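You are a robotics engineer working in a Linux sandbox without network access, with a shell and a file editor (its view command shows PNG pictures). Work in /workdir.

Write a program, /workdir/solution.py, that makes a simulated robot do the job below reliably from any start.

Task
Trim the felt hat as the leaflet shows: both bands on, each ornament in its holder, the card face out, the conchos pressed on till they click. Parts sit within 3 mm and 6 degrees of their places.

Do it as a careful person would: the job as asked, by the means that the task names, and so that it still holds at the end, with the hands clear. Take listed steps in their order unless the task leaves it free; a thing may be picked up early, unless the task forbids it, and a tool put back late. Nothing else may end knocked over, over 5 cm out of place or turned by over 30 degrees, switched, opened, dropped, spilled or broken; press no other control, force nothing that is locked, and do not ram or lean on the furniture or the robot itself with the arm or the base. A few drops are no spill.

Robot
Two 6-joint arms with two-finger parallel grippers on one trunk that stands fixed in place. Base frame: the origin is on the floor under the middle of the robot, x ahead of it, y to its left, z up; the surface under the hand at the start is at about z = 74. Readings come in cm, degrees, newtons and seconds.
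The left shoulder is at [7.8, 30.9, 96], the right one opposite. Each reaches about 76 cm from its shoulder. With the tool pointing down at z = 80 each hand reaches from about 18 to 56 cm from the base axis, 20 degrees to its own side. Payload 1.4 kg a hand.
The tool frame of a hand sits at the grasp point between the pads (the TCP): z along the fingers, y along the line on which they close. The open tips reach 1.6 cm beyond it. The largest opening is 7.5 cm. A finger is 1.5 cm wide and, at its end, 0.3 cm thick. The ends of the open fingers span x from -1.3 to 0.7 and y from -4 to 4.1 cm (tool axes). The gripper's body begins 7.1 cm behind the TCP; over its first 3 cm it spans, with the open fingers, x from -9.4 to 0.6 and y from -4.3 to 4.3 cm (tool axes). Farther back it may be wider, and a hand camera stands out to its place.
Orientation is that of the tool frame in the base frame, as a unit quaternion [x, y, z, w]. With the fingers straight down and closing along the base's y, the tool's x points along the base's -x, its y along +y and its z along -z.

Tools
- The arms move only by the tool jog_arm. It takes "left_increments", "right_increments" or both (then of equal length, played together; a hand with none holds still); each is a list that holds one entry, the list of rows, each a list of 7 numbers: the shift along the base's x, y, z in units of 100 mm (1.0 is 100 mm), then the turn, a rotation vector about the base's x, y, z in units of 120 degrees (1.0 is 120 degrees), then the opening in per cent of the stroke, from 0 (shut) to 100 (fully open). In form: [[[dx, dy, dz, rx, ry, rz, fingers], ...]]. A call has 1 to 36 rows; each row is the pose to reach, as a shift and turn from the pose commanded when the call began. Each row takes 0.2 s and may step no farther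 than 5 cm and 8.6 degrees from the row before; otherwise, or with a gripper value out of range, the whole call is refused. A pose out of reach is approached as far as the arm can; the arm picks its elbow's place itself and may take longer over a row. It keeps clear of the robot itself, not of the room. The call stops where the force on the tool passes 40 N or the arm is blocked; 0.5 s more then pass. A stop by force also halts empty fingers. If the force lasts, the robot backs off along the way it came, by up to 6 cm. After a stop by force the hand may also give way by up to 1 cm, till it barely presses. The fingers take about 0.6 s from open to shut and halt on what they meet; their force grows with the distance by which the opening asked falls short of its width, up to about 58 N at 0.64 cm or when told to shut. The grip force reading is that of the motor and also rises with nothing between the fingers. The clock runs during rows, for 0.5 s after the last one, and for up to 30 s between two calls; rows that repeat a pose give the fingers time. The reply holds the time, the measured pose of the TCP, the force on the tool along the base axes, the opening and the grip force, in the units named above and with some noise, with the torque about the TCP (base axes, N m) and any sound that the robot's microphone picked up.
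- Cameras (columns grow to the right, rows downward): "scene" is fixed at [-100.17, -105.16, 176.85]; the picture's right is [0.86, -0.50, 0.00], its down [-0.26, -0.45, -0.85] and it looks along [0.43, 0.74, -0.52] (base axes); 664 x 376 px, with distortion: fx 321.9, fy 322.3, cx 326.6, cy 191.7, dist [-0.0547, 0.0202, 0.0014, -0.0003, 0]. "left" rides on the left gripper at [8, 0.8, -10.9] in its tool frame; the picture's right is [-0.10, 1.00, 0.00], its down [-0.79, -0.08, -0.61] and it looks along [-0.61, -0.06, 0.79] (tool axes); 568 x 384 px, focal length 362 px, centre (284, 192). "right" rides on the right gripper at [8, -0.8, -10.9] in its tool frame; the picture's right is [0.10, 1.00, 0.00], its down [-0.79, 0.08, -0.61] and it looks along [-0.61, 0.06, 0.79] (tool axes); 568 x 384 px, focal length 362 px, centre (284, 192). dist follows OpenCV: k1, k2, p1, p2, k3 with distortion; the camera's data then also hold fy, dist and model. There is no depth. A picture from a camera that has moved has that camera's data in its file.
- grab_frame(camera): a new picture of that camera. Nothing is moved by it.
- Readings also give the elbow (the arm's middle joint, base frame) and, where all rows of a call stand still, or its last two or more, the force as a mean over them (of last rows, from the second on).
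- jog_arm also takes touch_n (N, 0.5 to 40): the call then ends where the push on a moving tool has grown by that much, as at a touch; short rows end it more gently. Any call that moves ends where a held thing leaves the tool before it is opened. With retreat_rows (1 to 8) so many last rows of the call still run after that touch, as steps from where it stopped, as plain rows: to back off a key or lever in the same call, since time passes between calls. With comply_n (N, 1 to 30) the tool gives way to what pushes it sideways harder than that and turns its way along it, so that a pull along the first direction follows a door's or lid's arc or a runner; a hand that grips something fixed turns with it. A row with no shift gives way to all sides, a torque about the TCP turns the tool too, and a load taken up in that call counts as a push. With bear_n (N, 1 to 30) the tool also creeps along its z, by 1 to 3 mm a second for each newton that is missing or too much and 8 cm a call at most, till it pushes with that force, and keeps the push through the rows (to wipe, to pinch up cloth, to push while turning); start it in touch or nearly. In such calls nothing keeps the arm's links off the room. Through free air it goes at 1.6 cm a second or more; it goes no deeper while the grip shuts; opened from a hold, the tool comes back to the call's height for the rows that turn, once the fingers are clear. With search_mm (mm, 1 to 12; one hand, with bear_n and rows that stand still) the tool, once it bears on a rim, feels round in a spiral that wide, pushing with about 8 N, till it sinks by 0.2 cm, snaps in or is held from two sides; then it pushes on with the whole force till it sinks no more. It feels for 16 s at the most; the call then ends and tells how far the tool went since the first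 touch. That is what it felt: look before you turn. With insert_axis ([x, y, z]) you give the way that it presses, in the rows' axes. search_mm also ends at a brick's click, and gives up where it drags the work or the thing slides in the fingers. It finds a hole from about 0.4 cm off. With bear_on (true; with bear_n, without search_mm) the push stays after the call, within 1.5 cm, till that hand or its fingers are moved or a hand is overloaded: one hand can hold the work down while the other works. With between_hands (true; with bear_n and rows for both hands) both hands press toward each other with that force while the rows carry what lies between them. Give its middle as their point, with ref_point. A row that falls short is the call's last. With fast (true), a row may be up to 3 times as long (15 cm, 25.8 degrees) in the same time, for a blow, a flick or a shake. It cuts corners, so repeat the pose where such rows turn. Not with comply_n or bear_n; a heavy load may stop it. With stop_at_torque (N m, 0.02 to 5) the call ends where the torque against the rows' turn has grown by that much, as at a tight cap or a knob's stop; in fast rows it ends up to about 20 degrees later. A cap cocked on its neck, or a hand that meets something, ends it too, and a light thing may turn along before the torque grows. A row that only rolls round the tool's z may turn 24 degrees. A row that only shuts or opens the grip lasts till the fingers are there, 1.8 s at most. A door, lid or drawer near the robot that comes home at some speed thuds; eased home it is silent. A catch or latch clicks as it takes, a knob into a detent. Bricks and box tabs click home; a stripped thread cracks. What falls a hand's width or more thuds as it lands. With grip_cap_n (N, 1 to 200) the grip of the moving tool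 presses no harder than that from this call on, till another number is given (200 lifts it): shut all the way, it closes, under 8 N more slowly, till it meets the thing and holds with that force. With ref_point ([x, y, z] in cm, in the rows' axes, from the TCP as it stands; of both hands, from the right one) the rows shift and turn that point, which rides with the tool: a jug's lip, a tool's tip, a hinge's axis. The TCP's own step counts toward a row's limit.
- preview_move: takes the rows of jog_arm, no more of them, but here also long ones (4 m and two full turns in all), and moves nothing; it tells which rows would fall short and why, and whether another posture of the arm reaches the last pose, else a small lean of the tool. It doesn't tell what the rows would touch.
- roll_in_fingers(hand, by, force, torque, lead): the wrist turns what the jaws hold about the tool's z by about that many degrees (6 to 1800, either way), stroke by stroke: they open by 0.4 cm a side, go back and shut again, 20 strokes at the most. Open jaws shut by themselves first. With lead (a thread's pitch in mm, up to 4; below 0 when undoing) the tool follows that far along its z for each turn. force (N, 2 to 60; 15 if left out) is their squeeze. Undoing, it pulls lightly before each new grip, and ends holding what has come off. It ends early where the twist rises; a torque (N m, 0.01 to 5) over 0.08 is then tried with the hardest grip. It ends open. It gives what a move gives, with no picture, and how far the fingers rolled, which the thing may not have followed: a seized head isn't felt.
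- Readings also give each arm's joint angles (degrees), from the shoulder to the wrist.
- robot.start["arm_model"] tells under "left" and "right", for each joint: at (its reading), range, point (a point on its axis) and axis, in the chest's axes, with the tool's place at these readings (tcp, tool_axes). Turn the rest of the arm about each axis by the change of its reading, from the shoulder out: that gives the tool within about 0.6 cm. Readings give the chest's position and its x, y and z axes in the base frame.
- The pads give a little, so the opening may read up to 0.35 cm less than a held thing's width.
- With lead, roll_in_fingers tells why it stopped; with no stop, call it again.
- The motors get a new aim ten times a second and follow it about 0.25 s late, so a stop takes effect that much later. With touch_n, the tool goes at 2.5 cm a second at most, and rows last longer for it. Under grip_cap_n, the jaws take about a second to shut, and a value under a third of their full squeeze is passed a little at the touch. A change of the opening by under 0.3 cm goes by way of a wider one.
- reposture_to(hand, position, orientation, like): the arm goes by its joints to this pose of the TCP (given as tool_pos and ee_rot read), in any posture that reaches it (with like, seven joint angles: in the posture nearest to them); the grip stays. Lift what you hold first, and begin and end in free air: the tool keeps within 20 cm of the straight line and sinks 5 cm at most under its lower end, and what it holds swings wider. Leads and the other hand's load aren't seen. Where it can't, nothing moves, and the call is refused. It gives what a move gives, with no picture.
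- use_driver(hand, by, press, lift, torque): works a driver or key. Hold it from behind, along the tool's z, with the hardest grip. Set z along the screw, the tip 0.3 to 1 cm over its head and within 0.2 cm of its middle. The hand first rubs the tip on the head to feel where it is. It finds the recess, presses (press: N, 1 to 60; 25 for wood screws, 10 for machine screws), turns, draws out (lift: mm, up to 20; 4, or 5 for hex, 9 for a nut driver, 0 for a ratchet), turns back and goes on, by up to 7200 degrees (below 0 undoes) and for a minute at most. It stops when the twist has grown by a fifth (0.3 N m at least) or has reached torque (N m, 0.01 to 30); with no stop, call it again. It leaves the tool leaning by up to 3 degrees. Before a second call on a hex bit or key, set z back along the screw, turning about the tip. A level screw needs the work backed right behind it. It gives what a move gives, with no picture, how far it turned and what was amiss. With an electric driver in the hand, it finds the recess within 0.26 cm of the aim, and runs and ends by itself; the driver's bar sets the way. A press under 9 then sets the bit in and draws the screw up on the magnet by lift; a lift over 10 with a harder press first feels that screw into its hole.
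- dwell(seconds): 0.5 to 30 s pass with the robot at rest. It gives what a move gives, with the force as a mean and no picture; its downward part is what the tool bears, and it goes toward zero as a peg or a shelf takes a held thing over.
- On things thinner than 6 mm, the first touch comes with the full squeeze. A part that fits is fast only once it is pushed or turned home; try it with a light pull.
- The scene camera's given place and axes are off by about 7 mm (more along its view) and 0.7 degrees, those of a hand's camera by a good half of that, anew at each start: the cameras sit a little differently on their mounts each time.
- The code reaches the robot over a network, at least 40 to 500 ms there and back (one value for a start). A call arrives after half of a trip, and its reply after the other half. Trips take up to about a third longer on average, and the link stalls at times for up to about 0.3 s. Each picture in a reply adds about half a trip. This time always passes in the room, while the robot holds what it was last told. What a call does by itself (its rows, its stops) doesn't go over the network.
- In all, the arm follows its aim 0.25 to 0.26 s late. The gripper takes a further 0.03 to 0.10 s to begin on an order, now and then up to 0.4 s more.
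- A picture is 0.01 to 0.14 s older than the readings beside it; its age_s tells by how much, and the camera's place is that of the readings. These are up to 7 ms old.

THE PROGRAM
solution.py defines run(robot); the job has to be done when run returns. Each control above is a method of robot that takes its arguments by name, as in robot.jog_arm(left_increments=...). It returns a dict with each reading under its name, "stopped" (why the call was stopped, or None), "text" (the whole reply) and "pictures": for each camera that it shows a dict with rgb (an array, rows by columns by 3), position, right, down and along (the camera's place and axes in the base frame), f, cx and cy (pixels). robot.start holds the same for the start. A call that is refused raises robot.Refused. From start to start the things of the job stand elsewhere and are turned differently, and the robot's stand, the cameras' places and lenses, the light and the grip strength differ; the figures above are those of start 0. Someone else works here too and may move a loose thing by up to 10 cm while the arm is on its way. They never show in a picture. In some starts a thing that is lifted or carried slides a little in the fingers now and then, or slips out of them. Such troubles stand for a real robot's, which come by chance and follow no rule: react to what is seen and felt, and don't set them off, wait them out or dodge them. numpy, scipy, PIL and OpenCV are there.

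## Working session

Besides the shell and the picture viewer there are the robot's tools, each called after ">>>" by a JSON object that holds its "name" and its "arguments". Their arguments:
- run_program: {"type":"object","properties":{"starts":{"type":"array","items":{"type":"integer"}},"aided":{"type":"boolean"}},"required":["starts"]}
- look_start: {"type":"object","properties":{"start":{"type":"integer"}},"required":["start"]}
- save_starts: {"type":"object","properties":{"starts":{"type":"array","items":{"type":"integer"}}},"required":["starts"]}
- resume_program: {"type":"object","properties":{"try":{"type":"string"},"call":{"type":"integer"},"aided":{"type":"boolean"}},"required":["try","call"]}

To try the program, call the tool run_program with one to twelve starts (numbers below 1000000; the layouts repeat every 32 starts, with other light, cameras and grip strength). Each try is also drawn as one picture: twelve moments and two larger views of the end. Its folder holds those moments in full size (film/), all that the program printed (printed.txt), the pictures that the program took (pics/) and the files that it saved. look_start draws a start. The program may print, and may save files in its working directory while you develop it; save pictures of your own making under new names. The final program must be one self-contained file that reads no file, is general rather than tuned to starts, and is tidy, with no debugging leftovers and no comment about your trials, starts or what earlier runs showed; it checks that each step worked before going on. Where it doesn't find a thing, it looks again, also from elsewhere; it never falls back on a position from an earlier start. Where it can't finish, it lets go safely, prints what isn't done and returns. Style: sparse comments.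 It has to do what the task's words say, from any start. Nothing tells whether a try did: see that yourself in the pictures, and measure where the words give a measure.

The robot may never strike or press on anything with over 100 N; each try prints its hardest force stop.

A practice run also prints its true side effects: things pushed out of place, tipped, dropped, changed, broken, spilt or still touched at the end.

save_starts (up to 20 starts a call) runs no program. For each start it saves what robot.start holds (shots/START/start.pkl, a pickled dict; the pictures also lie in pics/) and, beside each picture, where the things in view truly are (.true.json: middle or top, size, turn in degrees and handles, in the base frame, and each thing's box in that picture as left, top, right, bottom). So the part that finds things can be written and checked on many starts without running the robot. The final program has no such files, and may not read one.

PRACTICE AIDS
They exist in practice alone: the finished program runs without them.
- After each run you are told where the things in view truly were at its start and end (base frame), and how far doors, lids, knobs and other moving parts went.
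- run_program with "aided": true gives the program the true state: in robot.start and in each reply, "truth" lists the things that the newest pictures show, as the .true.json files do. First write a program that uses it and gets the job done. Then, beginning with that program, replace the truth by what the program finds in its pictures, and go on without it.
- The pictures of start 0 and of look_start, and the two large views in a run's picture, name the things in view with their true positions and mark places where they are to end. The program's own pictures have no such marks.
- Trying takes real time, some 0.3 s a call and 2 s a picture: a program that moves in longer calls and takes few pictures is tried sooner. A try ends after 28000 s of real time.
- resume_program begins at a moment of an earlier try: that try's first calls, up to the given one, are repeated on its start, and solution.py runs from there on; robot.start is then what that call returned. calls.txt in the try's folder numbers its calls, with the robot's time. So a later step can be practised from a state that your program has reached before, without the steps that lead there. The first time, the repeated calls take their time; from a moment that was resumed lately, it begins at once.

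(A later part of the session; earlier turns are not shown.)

```bash
cd /workdir && cat dev/src/40_motion.py
```

```text
# ---------------------------------------------------------------- motion

STROKE = 7.5
TIPS = 1.3 * UP
JITTER = np.array([0.13, 0.18, 0.18, 0.14, 0.12, 0.15])
GIVE = np.array([0.7, 0.7, 0.7, 1.2, 4.5, 4.5])
FINGER = np.array([(0.5, 0.15, 1.22, 0.2), (-0.4, 0.15, 1.2, 0.2), (0.5, 0.2, 0.4, 0.25), (-1.1, 0.2, 0.4, 0.25),
                   (0.5, 0.3, -0.8, 0.3), (-0.7, 0.3, -0.8, 0.3), (-1.9, 0.3, -0.8, 0.3),
                   (0.3, 0.55, -2.5, 0.5), (-1.6, 0.5, -2.5, 0.5), (-3.4, 0.45, -2.5, 0.45),
                   (0, 1.1, -4.4, 0.8), (-2.8, 1, -4.4, 0.8), (-5.6, 0.9, -4.3, 0.7),
                   (-0.3, 1.5, -6, 1.1), (-4.4, 1.5, -6, 1.1), (-8.5, 1.5, -6, 1.1)])
PALM = np.array([(x, y, -8.6, 1.5) for x in (-8, -4.4, -0.9) for y in (-2.9, 0, 2.9)]
                + [(-4.4, 0, -12, 3.2), (-4.4, 0, -16.6, 3.5), (3.5, 0, -12.5, 2), (8.6, 0, -11.8, 2.7)])


class Failed(Exception):
    pass


class Hopeless(Failed):
    """A failure that another try would not mend."""


class Moved(Failed):
    def __init__(self, name):
        super().__init__(f'the {name} is not where it was')
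        self.name = name


class Dropped(Failed):
    def __init__(self, name):
        super().__init__(f'the {name} slipped out of the fingers')
        self.name = name


def friction(q):
    return np.array([0.35, 0.82 + 0.85 * np.sin(np.radians(q[1])), 0.76, 0.66, 0.58, 0.6])


class Arm:
    def __init__(self, robot, scene, hand):
        self.robot, self.scene, self.hand = robot, scene, hand
        self.heard, self.grip, self.origin = '', 0, None
        self.read(robot.start)
        scene.trust_start(hand)
        self.sent, self.asked = self.reading, self.opening
        self.bias, self.trim, self.adrift = np.zeros(6), 0.8, False
        self.picture = self.develop(robot.start)

    def read(self, reply):
        self.reply = reply
        self.heard += str(reply.get('heard', ''))
        self.reading = frame(Rotation.from_quat(reply[self.hand + '_ee_rot']).as_matrix(), reply[self.hand + '_tool_pos'])
        self.opening = reply[self.hand + '_grip_width']
        self.q = inverse(self.hand, self.reading)
        self.scene.advance(self.hand, self.q)

    def develop(self, reply):
        return Picture(self.hand, reply['pictures'][self.hand], self.q, self.opening)

    def look(self):
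        """Take a picture and fit the things in it. Returns (found, expected) edge points by name."""
        reply = self.robot.grab_frame(camera=self.hand)
        self.heard += str(reply.get('heard', ''))
        self.picture = self.develop(reply)
        self.seen = self.scene.watch(self.picture)
        return self.seen

    @property
    def tool(self):
        self.scene.joints[self.hand] = self.q
        return self.scene[self.hand]

    @property
    def load(self):
        return next((name for name, holder in self.scene.bearer.items() if holder == self.hand), None)

    def joints_for(self, T):
        q = inverse(self.hand, inv(self.scene.value[self.hand, 'stand']) @ T)
        return None if q is None else q - self.scene.error(self.hand)

    def eased(self, T):
        """A pose in free air, with the wrist leant toward the shoulder if it is too far off otherwise."""
        axis = np.cross(unit((T[:3, 3] - BASE[self.hand]) * (1, 1, 0)), UP)
        leant = (moved(T, np.r_[0, 0, 0, angle * axis]) for angle in (0, 4, 8, 12))
        return next((pose for pose in leant if (q := self.joints_for(pose)) is not None and slack(q) > 4 and q[2] > 35), T)

    def rows(self, poses):
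        fingers = float(np.clip(100 * self.asked / STROKE, 0, 100))
        return {self.hand + '_increments': [[[*np.round(gap(T, self.sent) / (10, 10, 10, 120, 120, 120), 7).tolist(), fingers] for T in poses]]}

    def allows(self, T, opening=STROKE):
        """Whether the robot agrees that the tool gets there; it is asked only near its body, and judges by the present opening."""
        q = self.joints_for(T)
        if q[2] < 125 and (T[0, 3] > 31 or T[2, 3] > 93):
            return True
        if self.asked > opening + 0.2:
            self.set_fingers(opening)
        raised = np.array([0.6 * q[0], 0, 100, 80, 0, q[5]])
        poses = [forward(self.hand, joints) for joints in ((self.q + raised) / 2, raised, (raised + 4 * q) / 5, q + (0, -1, 2, -1, 0, 0))]
        return "robot's body" not in self.robot.preview_move(**self.rows(poses))['text']

    def play(self, poses, opening=None, **options):
        """Command these poses, one a row. Returns why the robot stopped early, or None."""
        self.asked = self.asked if opening is None else opening
        steps = []
        for last, T in zip([self.sent, *poses], poses):
            d = gap(T, last)
            n = int(max(np.linalg.norm(d[:3]) / 4.5, np.linalg.norm(d[3:]) / 8)) + 1
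            steps += [moved(last, d * k / n) for k in range(1, n)] + [T]
        for k in range(0, len(steps), 36):
            self.read(self.robot.jog_arm(**self.rows(steps[k:k + 36]), **options))
            self.sent = steps[k:k + 36][-1]
            stop = self.reply['stopped'] or ('short' in self.reply['text'] and 'a row fell short')
            if stop:
                self.anchor()
            if self.load and self.asked == 0 and (self.opening < 0.5 * self.grip - 0.04 or 'left the' in str(stop)):
                name = self.load
                self.scene.hand_over(name, None, np.zeros(6))
                raise Dropped(name)
            if stop:
                return stop
        return None

    def anchor(self):
        """After a stop the arm's command is unknown, so it is sent to the pose in which it stands."""
        self.sent, self.trim, self.adrift = self.reading, 0.9, False
        position, orientation, joints = (self.reply[f'{self.hand}_{key}'] for key in ('tool_pos', 'ee_rot', 'joint angles'))
        try:
            self.read(self.robot.reposture_to(hand=self.hand, position=position, orientation=orientation, like=joints))
        except self.robot.Refused:
            self.adrift = True

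    def follow(self, path, pace=1.0, free=True, strain=0):
        """Run along a joint path. Each joint's command leads by its friction and by a bias that is learnt in free air."""
        poses, last = [], self.q
        for q in path:
            speed = max(np.linalg.norm(gap(forward(self.hand, q), forward(self.hand, last))[:3]) / 2.2, np.abs(q - last).max() / 6)
            n = int(speed / pace) + 1
            lead = self.bias + strain + friction(q) * np.clip((q - last) / 0.05, -1, 1)
            poses += [forward(self.hand, last + (q - last) * k / n + lead) for k in range(1, n + 1)]
            last = q
        stop = self.play(poses + poses[-1:] * min(2, len(poses) - 1))
        if free and not stop:
            self.bias = np.clip(self.bias + self.trim * np.clip(last - self.q, -1.2 * self.trim, 1.2 * self.trim), -2, 2)
            self.trim = max(0.25, 0.7 * self.trim)
        return stop

    def straight(self, start, goal):
        d = gap(goal, start)
        n = int(max(np.linalg.norm(d[:3]), np.linalg.norm(d[3:]) / 4)) + 1
        path = [self.joints_for(moved(start, d * k / n)) for k in range(1, n + 1)]
        return path if min(map(slack, path)) > 0.5 else None

    def slide(self, goal, pace=0.6, free=True):
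        path = self.straight(self.tool, goal)
        if path is None:
            raise Failed('a place is out of reach')
        return self.follow(path, pace, free)

    def withdraw(self, way, pace=0.4):
        """Move the tool along a vector, as far as the arm reaches."""
        for part in (1, 0.8, 0.6, 0.4, 0.2):
            goal = shift(*part * np.array(way)) @ self.tool
            path = self.straight(self.tool, goal if self.load else self.eased(goal))
            if path:
                return self.follow(path, pace=pace)

    def set_fingers(self, opening, **options):
        return self.play([self.sent] * 2, opening, **options)

    def jacobian(self, point):
        """Shift and turn of a point of the tool for a degree of each joint."""
        at, q = shift(*point), self.q + self.scene.error(self.hand)
        return np.array([gap(forward(self.hand, q + 0.01 * e) @ at, forward(self.hand, q) @ at) / 0.01 for e in np.eye(6)]).T

    def drag(self, poses, push):
        """Bear down with the fingertips and lead them level through these poses.

        The soft joints are commanded beyond their places by what the force takes; its level part is learnt from the lag.
        """
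        force, last = np.array([0.0, 0, -push]), poses[0]
        for k, T in enumerate([poses[0]] * 2 + poses[1:] + [poses[-1]] * 3):
            if k == 2:
                force[:2] = 0.6 * push * unit(carry(T - last, TIPS)[:2])
            q, last = self.joints_for(shift(z=carry(self.tool - last, TIPS)[2] - 0.2) @ T), T
            strain = GIVE * 0.573 * (force @ self.jacobian(TIPS)[:3]) * (0.6 if k == 0 else 1)
            if slack(q) < 0 or self.follow([q], 0.35, False, strain):
                break
            lag = carry(T - self.tool, TIPS)[:2]
            trace('drag', lag, force, carry(self.tool - T, TIPS)[2], self.reply[self.hand + '_wrist_force'])
            if k > len(poses) - 1 and np.linalg.norm(lag) < 0.5:
                break
            force[:2] = np.clip(force[:2] + 1.8 * lag, -2 * push, 2 * push)
        self.follow([self.q], free=False)

    def nudge(self, goal, point=(0, 0, 0), free=True):
        """One small step that brings a point of the tool to its goal, by as few joints as will do: each adds jitter."""
        weight = np.array([1, 1, 0.6, 0.06, 0.06, 0.06])
        J, options = self.jacobian(point) * weight[:, None], []
        want = gap(goal @ shift(*point), self.tool @ shift(*point)) * weight
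        for used in itertools.product((0, 1), repeat=6):
            part = J * used
            change = np.linalg.solve(part.T @ part + 3e-4 * np.eye(6), part.T @ want)
            options.append((np.sum((J @ change - want) ** 2) + 0.7 * np.sum((part * JITTER) ** 2), change))
        return self.follow([self.q + min(options, key=lambda option: option[0])[1]], free=free)

    def settle(self, goal, point=(0, 0, 0), tolerance=0.1, tries=4):
        for _ in range(tries):
            left = gap(goal @ shift(*point), self.tool @ shift(*point))
            if np.linalg.norm(left * (1, 1, 0.5, 0.04, 0.04, 0.04)) < tolerance:
                break
            self.nudge(goal, point)

    def clearance(self, joints, opening, cargo=None, skip=(), low=0):
        """The least distance between the arm, with what it carries, and the room, for each posture.

        Fingertips that are meant to come down near a surface count as so much higher (low).
        """
        points = []
        for q, width in zip(joints, np.broadcast_to(opening, len(joints))):
            finger = FINGER + (0, width / 2, 0, 0)
            balls = np.vstack([finger, finger * (1, -1, 1, 1), PALM] + ([] if cargo is None else [cargo]))
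            _, elbow, wrist, _, tool = self.scene.links(self.hand, q)
            points.append(np.r_[carry(tool, balls[:, :3]) + np.outer(balls[:, 2] > 0, low * UP), np.linspace(wrist[:3, 3], elbow[:3, 3], 6)])
        return (self.scene.distance(np.array(points), skip) - np.r_[balls[:, 3], [3.4] * 6]).min(1)

    def cargo(self):
        if self.load:
            balls = KINDS[self.load].balls
            return np.c_[carry(self.scene.value[self.load], balls[:, :3]), balls[:, 3]]

    def waypoints(self, T, count, rng):
        """Postures above and behind a pose."""
        stops = []
        for k in range(count):
            inward = (BASE[self.hand] - T[:3, 3]) * (1, 1, 0) * rng.uniform(0, 0.4) * (k % 3 == 1)
            q = self.joints_for(shift(*inward + rng.normal(0, 2 * k / count, 3) + (0, 0, rng.uniform(1, 16))) @ T)
            if k % 3 == 2 or slack(q) < 3:
                lift = rng.uniform(3, 35)
                q = self.joints_for(T) + (0, -lift, lift * rng.uniform(0, 1.2), 0, 0, 0) + rng.normal(0, (4, 0, 0, 15, 8, 12))
            if slack(q) > 3 and q[2] < 130:
                stops.append(q)
        return stops

    def route(self, goal, opening):
        """A short joint path through free air, from a road map whose legs are tested as they are needed."""
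        end = self.joints_for(goal)
        if slack(end) < 0.5:
            raise Failed('a place is out of reach')
        cargo, rng = self.cargo(), np.random.default_rng(0)
        room, ends = self.clearance([self.q, end], opening, cargo), np.array([self.tool[:3, 3], goal[:3, 3]])

        def free(path):
            places = np.array([self.scene.links(self.hand, q)[-1, :3, 3] for q in path])
            wanted = np.minimum(2.2, (room + 0.25 * np.linalg.norm(places[:, None] - ends, axis=2)).min(1) - 0.3)
            return self.clearance(path, opening, cargo) > wanted

        for count in (0, 18, 60, 150):
            nodes = np.array([self.q, end, *self.waypoints(self.tool, count, rng), *self.waypoints(goal, count, rng)])
            nodes = nodes[np.r_[True, True, free(nodes)[2:]]]
            lengths = np.abs((nodes[:, None] - nodes) * (1, 1, 1, 0.6, 0.6, 0.3)).max(2) + 4
            tested = set()
            while len(tested) < 400 and (before := dijkstra(lengths, False, 1, True)[1])[0] >= 0:
                way = [0]
                while way[-1] != 1:
                    way.append(before[way[-1]])
                for a, b in sorted(set(map(tuple, np.sort([way[:-1], way[1:]], 0).T)) - tested):
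                    tested.add((a, b))
                    if not free(np.linspace(nodes[a], nodes[b], int(lengths[a, b] / 1.5) + 1)[1:-1]).all():
                        lengths[a, b] = lengths[b, a] = 0
                        break
                else:
                    return nodes[way[1:]]
        raise Failed('there is no free way')

    def travel(self, goal, opening=None):
        """Go to a pose through free air. Fingers that are to open wider do so on arrival."""
        if self.adrift:
            self.anchor()
        if opening is not None and opening < self.asked - 0.2:
            self.set_fingers(opening)
        corners = self.route(goal, self.opening)
        self.trim = max(self.trim, 0.5)
        stop = self.follow([q for q in corners for _ in range(2)][:-1], pace=0.7 if self.load else 1.0)
        if stop and np.abs(self.q - corners[-1]).max() > 3:
            raise Failed(f'the {self.hand} arm stopped on its way: {stop}')
        if opening is not None and opening > self.asked + 0.2:
            self.set_fingers(opening)

    def bearing(self, point):
        return np.degrees(np.arctan2(*(point - BASE[self.hand])[1::-1]))

    def gaze(self, target, distance, yaw, tilt):
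        """The tool pose whose camera sees the target above the fingers, along yaw and tilted from the vertical."""
        T = aim((0, 0, 0), yaw, tilt - 26)
        return shift(*(target - distance * aim((0, 0, 0), yaw, tilt)[:3, 2] - (T @ MOUNT[self.hand])[:3, 3])) @ T

    def view(self, target, yaws, tilt=35, distance=22, skip=(), floor=TABLE):
        """Look at a point from a free place, along one of the yaws (the first is best). Returns None if there is none."""
        options = []
        for (k, yaw), lean, more in itertools.product(enumerate(yaws), (0, -10, 10, -20, 20), (0, 4, 9, 16)):
            T = self.gaze(target, distance + more, yaw, tilt + lean)
            if slack(self.joints_for(T)) > 5 and T[2, 3] > floor:
                options.append((k + abs(lean) / 12 + more / 5, T))
        opening = self.opening if self.load else STROKE
        for _, T in sorted(options, key=lambda option: option[0]):
            if (self.clearance([self.joints_for(T)], opening, self.cargo())[0] > 2
                    and self.scene.clear_line((T @ MOUNT[self.hand])[:3, 3], target, skip) and self.allows(T)):
                try:
                    self.travel(T, None if self.load else STROKE)
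                except Failed:
                    continue
                return self.look()
```

```bash
cd /workdir && cat dev/src/50_job.py
```

```text
# ---------------------------------------------------------------- the job

REST = {'left': aim((25, 44, 101)), 'right': aim((25, -44, 101))}
SURVEY = {'left': ((27, 30, 99, 0, -4), (30, 36, 98, -50, 0), (27, 22, 100, 55, 0), (36, 36, 98, -100, 0),
                   (34, 16, 98, -60, 0), (32, 10, 101, -20, 8)),
          'right': ((27, -36, 99, 0, -4), (32, -26, 98, -70, 0), (30, -52, 98, 40, 0), (36, -32, 98, 90, 0),
                    (27, -16, 101, 10, 0), (36, -22, 101, 25, 10))}
SIDES = {'feather board': 'left', 'leather band': 'left', 'pick board': 'right', 'bead band': 'right', 'hat': 'right'}
SWEEP = [('left', *view) for view in ((28, 36, 98, 15, -5), (40, 24, 100, 0, 5), (36, 36, 98, -90, -5), (34, 22, 98, 95, -5),
                                      (40, 38, 100, 0, 12), (38, 10, 99, -10, 7), (42, 26, 98, -105, 0), (44, 28, 98, 80, 0),
                                      (30, 14, 98, -100, 0))]
SWEEP += [('right', *view) for view in ((30, -16, 98, 100, 0), (40, -18, 99, 30, 9), (28, -40, 98, 0, -5), (34, -26, 98, -80, 0),
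                                        (40, -40, 100, 0, 8))]
ORDER = ('card', *CONCHOS, 'star', 'heart', 'daisy', 'flower', 'red', 'teal', 'pheasant')
FRONT = -90
ANY_YAW = np.arange(-180, 180, 10)
BRIM = oval(16.4, 15, 0.7, 40)[0]
LOOSE = (1.0, 1.0, 0.4, 2.2, 2.2, 5)


def tip_grasp(point, yaw, pitch):
    """The tool pose that has the fingertips' lowest part at this point."""
    return aim(point, yaw, pitch) @ shift(-0.05 - 0.55 * np.clip(pitch / 15, -1, 1), 0, -1.42)


def tilt_of(T):
    return np.degrees(np.arccos(min(T[2, 2], 1)))


class Job:
    def __init__(self, robot):
        self.robot, self.scene = robot, Scene()
        self.arms = {hand: Arm(robot, self.scene, hand) for hand in HANDS}
        self.done, self.troubles, self.vouched = [], {}, set()
        self.tip = self.out = self.twist = self.lean = None

    def use(self, hand):
        """An arm to work with; the other one goes out of its way."""
        for other, arm in self.arms.items():
            if other != hand and np.linalg.norm(gap(arm.tool, REST[other])[:3]) > 6:
                arm.travel(REST[other])
        return self.arms[hand]

    def holder(self, name):
        return self.arms.get(self.scene.bearer.get(name))

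    def seat(self, name):
        bearer, pose = SEATS[name]
        return self.scene[bearer] @ pose

    def misfit(self, name):
        return gap(inv(self.seat(name)) @ self.scene[name], np.eye(4))

    def rank(self, arm, options, skip=(), low=0):
        """Of the options (cost, tool poses, opening, result), the cheapest that is within reach and free: (cost, result) or None."""
        reachable, ranked = [], []
        for cost, poses, opening, result in options:
            joints = list(itertools.takewhile(lambda q: slack(q) > 2, map(arm.joints_for, poses)))
            if len(joints) == len(poses):
                spare, folds = min(map(slack, joints)), [q[2] for q in joints]
                strain = max(0, 12 - spare) / 6 + max(0, max(folds) - 125) / 10 + max(0, 45 - min(folds)) / 20
                reachable.append((cost + strain, joints, poses, opening, result))
        for cost, joints, poses, opening, result in sorted(reachable, key=lambda option: option[0]):
            if sum(option[0] < cost for option in ranked) >= 12:
                break
            room = arm.clearance(joints, opening, None, skip, low).min()
            if room > -0.3:
                ranked.append((cost + 6 * max(0, 0.6 - room), poses, np.max(opening), result))
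        for cost, poses, opening, result in sorted(ranked, key=lambda option: option[0])[:12]:
            if all(arm.allows(T, opening) for T in poses):
                return cost, result

    def take(self, arm, name, grasp, out, opening, width):
        """Close in on a thing against the way out, by sight, and shut the fingers on it. Returns how far the grasp is off."""
        scene = self.scene

        def place(distance):
            T = scene[name] @ shift(*distance * unit(out)) @ grasp
            return arm.eased(T) if distance > 1 else T

        def look():
            seen, mark = arm.look(), scene.bearer[name] or name
            trace('take', name, seen)
            if not (seen[name][0] or seen[mark][0] or seen[mark][1] < 12 or mark in self.vouched):
                raise Moved(mark)

        clear = np.linalg.norm(out)
        arm.travel(place(clear + 2 * (slack(arm.joints_for(place(clear + 2))) > 3)), opening)
        look()
        arm.slide(place(clear))
        arm.settle(place(clear), tolerance=0.2, tries=2)
        look()
        arm.slide(place(0.25))
        arm.settle(place(0), tries=2)
        arm.look()
        arm.settle(place(0), tries=3)
        off, arm.origin = gap(inv(arm.tool) @ place(0), np.eye(4)), arm.tool
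        arm.set_fingers(0, grip_cap_n=30)
        arm.set_fingers(0, grip_cap_n=200)
        arm.grip = arm.opening
        trace('grip', name, arm.grip, off)
        if abs(arm.grip - width) > 0.1 + 0.15 * width:
            arm.set_fingers(opening)
            arm.slide(place(clear))
            raise Moved(name)
        return off

    def recheck(self, arm):
        """Look at the hat again, allowing for what a touch may have moved."""
        scene = self.scene
        marks = self.hat_parts()
        scene.doubt('hat', (0.02, 0.02, 0, 0, 0, 0.05))
        if 'leather band' in marks:
            scene.doubt('leather band', (0.01, 0.01, 0, 0, 0, 0.15))
        seen = arm.look()
        if not any(seen[mark][0] for mark in marks):
            scene.doubt('hat', (0.4, 0.4, 0, 0, 0, 1.5))
            seen.update({mark: scene.track(mark, arm.picture) for mark in marks[::-1]})
            found, expected = np.sum([seen[mark] for mark in marks], 0)
            if not found and expected > 12 and 'hat' not in self.vouched:
                raise Moved('hat')
        trace('look', arm.load, seen)

    def refit(self, arm):
        """Fit the held thing to the last picture: as it was, or slid in the fingers if that fits clearly better."""
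        scene, name, trials = self.scene, arm.load, []
        pivot = inv(scene.value[name])[:3, 3]
        slid = (0.2, 0.2, 0.2, 1, 1, 0) if name in CONCHOS else (0.25, 0.1, 0.25, 2, 5, 2)
        for spread, worth in (((0.02, 0.01, 0.02, 0.1, 0.2, 0.1), 1.25), (slid, 1)):
            trial = scene.copy()
            trial.doubt(name, spread, pivot)
            trials.append((worth * trial.track(name, arm.picture)[0], trial))
        found, trial = max(trials, key=lambda trial: trial[0])
        trace('refit', name, [count for count, _ in trials], gap(trial.value[name], scene.value[name]))
        if found:
            scene.adopt(trial)

    # ------------------------------------------------------------ finding things

    def glance(self, arm, x, y, z, yaw, pitch):
        if slack(arm.joints_for(aim((x, y, z), yaw, pitch))) > 0.5:
            arm.travel(aim((x, y, z), yaw, pitch), STROKE)
        arm.look()
        self.scene.track('fingers', arm.picture)
        return arm.picture

    def find(self, name, centre, radius, yaws, pictures=(), spread=LYING):
        """Locate a thing in these pictures or, failing that, in new ones from other sides."""
        pictures, turns = list(pictures), [0, 45, -45, 80, -80]
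        while len(pictures) < 2 or not self.scene.locate(name, pictures[-5:], centre, radius, yaws, spread):
            if not turns:
                raise Failed(f'the {name} is not to be found')
            arm = self.use('left' if centre[1] > 3 else 'right')
            arm = next((other for other in self.arms.values() if other.load), arm)
            yaw = arm.bearing(centre) + turns.pop(0)
            if self.use(arm.hand).view(centre, (yaw, yaw - 15, yaw + 15), 32, 36, list(KINDS), 94) is not None:
                pictures.append(arm.picture)
        trace('found', name, self.scene[name][:3, 3], heading(self.scene[name]))

    def find_again(self, name):
        """Search round the place where a thing was. If it still lies there, later pictures need not prove it."""
        before = self.scene[name]
        x, y, yaws = *before[:2, 3], heading(before) + np.arange(-42, 43, 7)
        if name in ('leather band', 'bead band'):
            self.find(name, np.array([x, y, TABLE + (0.7 if name == 'leather band' else 1.5)]), 14, ANY_YAW, spread=(1, 1, 0.6, 2, 2, 5))
        else:
            self.find(name, np.array([x, y, TABLE]), 14, yaws)
        if name == 'hat' and 'hat' in self.done:
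            self.find_hat_front()
        if np.linalg.norm((self.scene[name] - before)[:2, 3]) < 1.2:
            self.vouched.add(name)

    def survey(self):
        scene, pictures = self.scene, {}
        for hand, side, board, band, z in (('left', 1, 'feather board', 'leather band', 0.8), ('right', -1, 'pick board', 'bead band', 2)):
            arm = self.use(hand)
            pictures[hand] = [self.glance(arm, *view) for view in SURVEY[hand][:4]]
            self.find(board, np.array([36, 31 * side - 9, TABLE]), 18, FRONT + np.arange(-36, 37, 6), pictures[hand])
            for name, (rack, x) in RACKS.items():
                if rack == board:
                    scene.put(name, shift(x, 11.78, 0.8), (0.06, 0.06, 0.02, 2.5, 2.5, 4), board)
            self.find(band, carry(scene[board], (0, -4, z)), 16, ANY_YAW, pictures[hand], LOOSE)
            pictures[hand] += [self.glance(arm, *view) for view in SURVEY[hand][4:]]
        between = (scene['feather board'] + scene['pick board'])[:3, 3] / 2
        self.find('hat', between + (5, 0, 0), 16, ANY_YAW, pictures['left'][4:5] + pictures['right'][3:])
        scene.locate('leaflet', [pictures['left'][5], *pictures['right'][4:]], np.array([68, between[1], TABLE]), 12, FRONT + np.arange(-24, 25, 4))
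        trace('leaflet', 'leaflet' in scene and (scene['leaflet'][:3, 3], heading(scene['leaflet'])))

    def find_studs(self):
        """The studs tell how the hat is turned."""
        scene = self.scene
        for side in (0, 180, 90, -90):
            there = scene['hat'] @ turn('z', side)
            studs = carry(there, (13.5, 0, 0.5))
            arm = self.use('left' if studs[1] > 3 else 'right')
            yaws = sorted(arm.bearing(studs) + np.arange(-90, 91, 30), key=lambda yaw: abs(wrap(yaw - heading(there) - 180)))
            scene.doubt('hat', (0.1, 0.1, 0, 0, 0, 4))
            seen = arm.view(studs, yaws, 15, 24, (), 88)
            if seen is None:
                continue
            marks = scene.stud_marks(arm.picture)
            trace('studs', marks.max(), marks.argmax(), seen)
            if marks.max() > 0.075:
                scene.put('hat', scene['hat'] @ turn('z', marks.argmax()), (0.3, 0.3, 0.02, 0.05, 0.05, 1))
                scene.track('hat', arm.picture)
                return
            if not seen['hat'][0] and 'hat' not in self.vouched:
                raise Moved('hat')
        raise Failed('the studs are not to be found')

    def find_hat_front(self):
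        if 'leather band' not in self.done:
            return self.find_studs()
        self.scene.doubt('hat', (0.2, 0.2, 0, 0, 0, 6))
        self.view_band(next((arm for arm in self.arms.values() if arm.load), self.arms['right']), 0, 'leather band')

    # ------------------------------------------------------------ the hat

    def hat_strokes(self, left):
        """Ways to shift and turn the hat by this much or by a part of it, with two fingertips pressed on the flat of its brim."""
        hat, options = self.scene['hat'], []
        size = abs(left[5]) + 6 * np.linalg.norm(left[:3])
        for part in {min(1, most / size) for most in (100, 65, 45, 30, 15)}:
            for angle, way in itertools.product((-30, -10, 10, 30, 150, 165, 180, 195, 210), (90, -90)):
                x, y = 13.55 * np.cos(np.radians(angle)), 12.2 * np.sin(np.radians(angle))
                pull = np.dot(left[:3], hat[:3, :3] @ unit(np.array([x, y, 0])))
                for pitch in (0, 20):
                    grasp = tip_grasp((x, y, curl(y)), angle + way, pitch)
                    poses = [moved(hat, left * k) @ grasp for k in np.linspace(0, part, int(size * part / 10) + 3)]
                    options.append((pitch / 30 - size * part / 15 - pull / 4, [*poses[::2], poses[-1], shift(z=4) @ poses[0]], 3.4, (True, 3.4, 4, poses)))
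        return options

    def hat_pushes(self, left):
        """Ways to shift the hat by this much or by a part of it, with the front edges of the parted fingers against its crown."""
        hat, options = self.scene['hat'], []
        for part, off, pitch, z in itertools.product((1, 0.6), (0, 20, -20), (0, 6, -8), (5.2, 6.5)):
            way = part * carry(turn('z', off), left[:3]) * np.cos(np.radians(off))
            grasp = aim(hat[:3, 3] + (z + 1.2) * UP, np.degrees(np.arctan2(-way[1], -way[0])), pitch)
            backs = np.arange(12, 6, -0.1)
            tips = carry(grasp, [(0.7, -2.5, 1.2), (0.7, 2.5, 1.2)]) - backs[:, None, None] * unit(way)
            touch = shift(*-backs[np.argmax(hat_solid(carry(inv(hat), tips)).min(1) < 0)] * unit(way)) @ grasp
            poses = [shift(*k * way - 0.8 * (1 - k) * unit(way)) @ touch for k in np.linspace(0, 1, 6)]
            if self.scene.distance(carry(shift(*way) @ hat, BRIM), self.hat_parts()).min() > 0:
                options.append((abs(off) / 20 - 3 * part - 3, [shift(z=7) @ poses[0], poses[0], poses[-1]], 5, (False, 5, 7, poses)))
        return options

    def hat_parts(self):
        return [name for name in self.scene.bearer if 'hat' in self.scene.chain(name)]

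    def turn_hat(self):
        """Turn the hat on the spot till its holder side is toward the robot."""
        self.find_studs()
        self.move_hat(self.scene['hat'][:3, 3], 9, 2.9)

    def draw_hat_in(self):
        """Bring the hat to a near free place if the left hand would have to stretch for the holders."""
        scene, hat = self.scene, self.scene['hat']
        shifts = np.array([(x, y, 0) for x in range(-10, 1) for y in range(9)])
        free = scene.distance(carry(hat, BRIM) + shifts[:, None], self.hat_parts()).min(1) > 0.3
        stretch = np.linalg.norm((self.seat('red')[:3, 3] + shifts - BASE['left'])[:, :2], axis=1)
        best = np.argmin(np.maximum(stretch, 49) + 0.4 * np.linalg.norm(shifts, axis=1) + 99 * (~free & shifts.any(1)))
        self.move_hat(hat[:3, 3] + shifts[best], 30, 2.5)

    def move_hat(self, spot, askew, astray):
        scene = self.scene
        for _ in range(6):
            left = gap(flat(*spot, FRONT), scene['hat'])
            left[3:] *= abs(left[5]) > askew
            if not left[5] and np.linalg.norm(left[:3]) < astray:
                return
            options = self.hat_strokes(left) + ([] if left[5] else self.hat_pushes(left))
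            plans = [(*plan, hand) for hand, arm in self.arms.items() if (plan := self.rank(arm, options, ['hat'], 0.5))]
            if not plans:
                raise Hopeless('no hand can move the hat')
            _, (pressing, opening, above, poses), hand = min(plans, key=lambda plan: plan[0])
            arm, planned = self.use(hand), scene['hat']
            arm.travel(shift(z=above) @ poses[0], opening)
            self.recheck(arm)
            poses = [shift(*(scene['hat'] - planned)[:3, 3]) @ T for T in poses]
            grasp = inv(scene['hat']) @ poses[0]
            arm.slide(shift(z=1) @ poses[0])
            arm.settle(shift(z=0.8 * pressing) @ poses[0], tolerance=0.2)
            if pressing:
                arm.drag(poses, 7)
            else:
                arm.slide(poses[-1], 0.3, False)
                arm.withdraw(unit((poses[0] - poses[-1])[:3, 3]))
            expected = arm.tool @ inv(grasp)
            trace('stroke', hand, heading(scene['hat']), heading(expected), expected[:2, 3], pressing, tru('hat'))
            scene.put('hat', flat(*expected[:2, 3], TABLE, heading(expected)), (2, 2, 0.02, 0.05, 0.05, 10))
            arm.withdraw(above * UP)
            self.find('hat', scene['hat'][:3, 3], 8, heading(scene['hat']) + np.arange(-70, 71, 7))
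            self.find_hat_front()
        if abs(wrap(heading(scene['hat']) - FRONT)) > askew + 10:
            raise Failed('the hat does not follow the fingers')

    # ------------------------------------------------------------ the bands

    def band_grasps(self, name):
        """Grasps across the band; the leather's wall leans inward, and the fingers lean with it."""
        ring, lean = (oval(9.85, 8.49, 1.5, 30), 6) if name == 'leather band' else (oval(9.97, 8.6, -0.55, 30), 0)
        return [(abs(pitch - 5) / 30, flat(*P, np.degrees(np.arctan2(T[1], T[0]))) @ turn('x', -lean) @ tip_grasp((0, 0, 0), way, pitch))
                for P, T in zip(*ring) for way in (0, 180) for pitch in (-10, 5, 20, 32)]

    def band_seats(self, name):
        return [self.seat(name) @ turn('z', spin) for spin in ((0,) if name == 'leather band' else (0, 180))]

    def lift_band(self, name):
        scene, plans = self.scene, []
        grasps, top = self.band_grasps(name), 13.3 - SEATS[name][1][2, 3]
        options = [(cost, [scene[name] @ grasp, shift(z=4) @ scene[name] @ grasp, *(seat @ shift(z=z) @ grasp for z in (top - 5, top))],
                    (2.2, 2.2, 0.5, 0.5), grasp)
                   for cost, grasp in grasps for seat in self.band_seats(name)]
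        for hand, arm in self.arms.items():
            if plan := self.rank(arm, options, (), 0.3):
                plans.append((*plan, hand))
        if not plans:
            raise Failed(f'no hand can bring the {name} to the hat')
        _, grasp, hand = min(plans, key=lambda plan: plan[0])
        arm, width = self.use(hand), 0.33 if name == 'leather band' else 0.68
        trace('plan', name, hand, grasp[:3, 3], heading(grasp), tilt_of(grasp @ DOWN), [plan[0] for plan in plans])
        off = self.take(arm, name, grasp, 2.6 * UP, 2.4, width)
        scene.put(name, screw(off * (1, 0, 1, 0, 1, 0)) @ inv(grasp), (0.15, 0.15, 0.15, 2, 2, 2), hand, grasp[:3, 3])
        arm.withdraw(4 * UP)
        arm.look()
        self.refit(arm)

    def lower_band(self, arm, name):
        """Lower the band over the crown till the inner finger has no more room; from there it slides home."""
        scene, rest = self.scene, SEATS[name][1][2, 3]
        seats = [seat for seat in self.band_seats(name) if slack(arm.joints_for(seat @ shift(z=13.3 - rest) @ inv(scene.value[name]))) > 0.5]
        if not seats:
            raise Failed('the hat is out of reach')
        spin = min((inv(self.seat(name)) @ seat for seat in seats), key=lambda T: -slack(arm.joints_for(self.seat(name) @ T @ shift(z=6) @ inv(scene.value[name]))))

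        def goal(z):
            held = scene.value[name]
            outward = unit(inv(held)[:3, 3] * (1, 1, 0)) * (0.25 if z < 9 else 0)
            return self.seat(name) @ spin @ shift(*outward + (0, 0, z - rest)) @ inv(held), held[:3, 3]

        arm.travel(goal(13.3)[0])
        self.recheck(arm)
        self.refit(arm)
        heights = np.arange(8, rest, -0.2)
        room = arm.clearance([arm.joints_for(goal(z)[0]) for z in heights], arm.grip + 0.3)
        lowest = heights[max(np.argmax(np.r_[room, -1] < 0) - 1, 0)]
        for z in (12.2, 9.5, lowest + 1.2):
            arm.slide(goal(z)[0], pace=0.4)
            arm.settle(*goal(z), 0.15, 2)
            self.recheck(arm)
            self.refit(arm)
        arm.settle(*goal(lowest), 0.15, 2)
        trace('release', name, lowest, self.misfit(name))
        arm.set_fingers(arm.grip + 0.6)
        scene.put(name, SEATS[name][1] @ spin, (0.12, 0.12, 0.4, 1.5, 1.5, 3), 'hat')
        scene.doubt('hat', (0.3, 0.3, 0, 0, 0, 1))
        arm.slide(arm.tool @ shift(z=-2.5), pace=0.4)
        arm.withdraw((11 - lowest) * UP)

    def view_band(self, arm, angle, name):
        """Look at the hat's holder side. Returns how many of a band's edge points were found."""
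        point = carry(self.scene['hat'] @ turn('z', angle), (0, -9, 2.5))
        seen = self.use(arm.hand).view(point, arm.bearing(point) + np.array([0, 20, -20, 40, -40]), 40, 24, list(SEATS))
        trace('check', name, seen, self.misfit(name))
        return seen[name][0] if seen else 0

    def check_band(self, arm, name):
        scene, found = self.scene, sum(self.view_band(arm, angle, name) for angle in (-35, 35))
        pose, rest = scene.value[name], SEATS[name][1][2, 3]
        if not found or abs(pose[2, 3] - rest) > 0.3 or tilt_of(pose) > 2:
            raise Failed(f'the {name} is not seated')
        scene.put(name, flat(*pose[:2, 3], rest, heading(pose)), (0.08, 0.08, 0.02, 0.1, 0.1, 0.8), 'hat')
        scene.track(name, arm.picture)

    def fit_band(self, name):
        if not self.holder(name):
            self.lift_band(name)
        arm = self.holder(name)
        self.lower_band(arm, name)
        self.check_band(arm, name)
```

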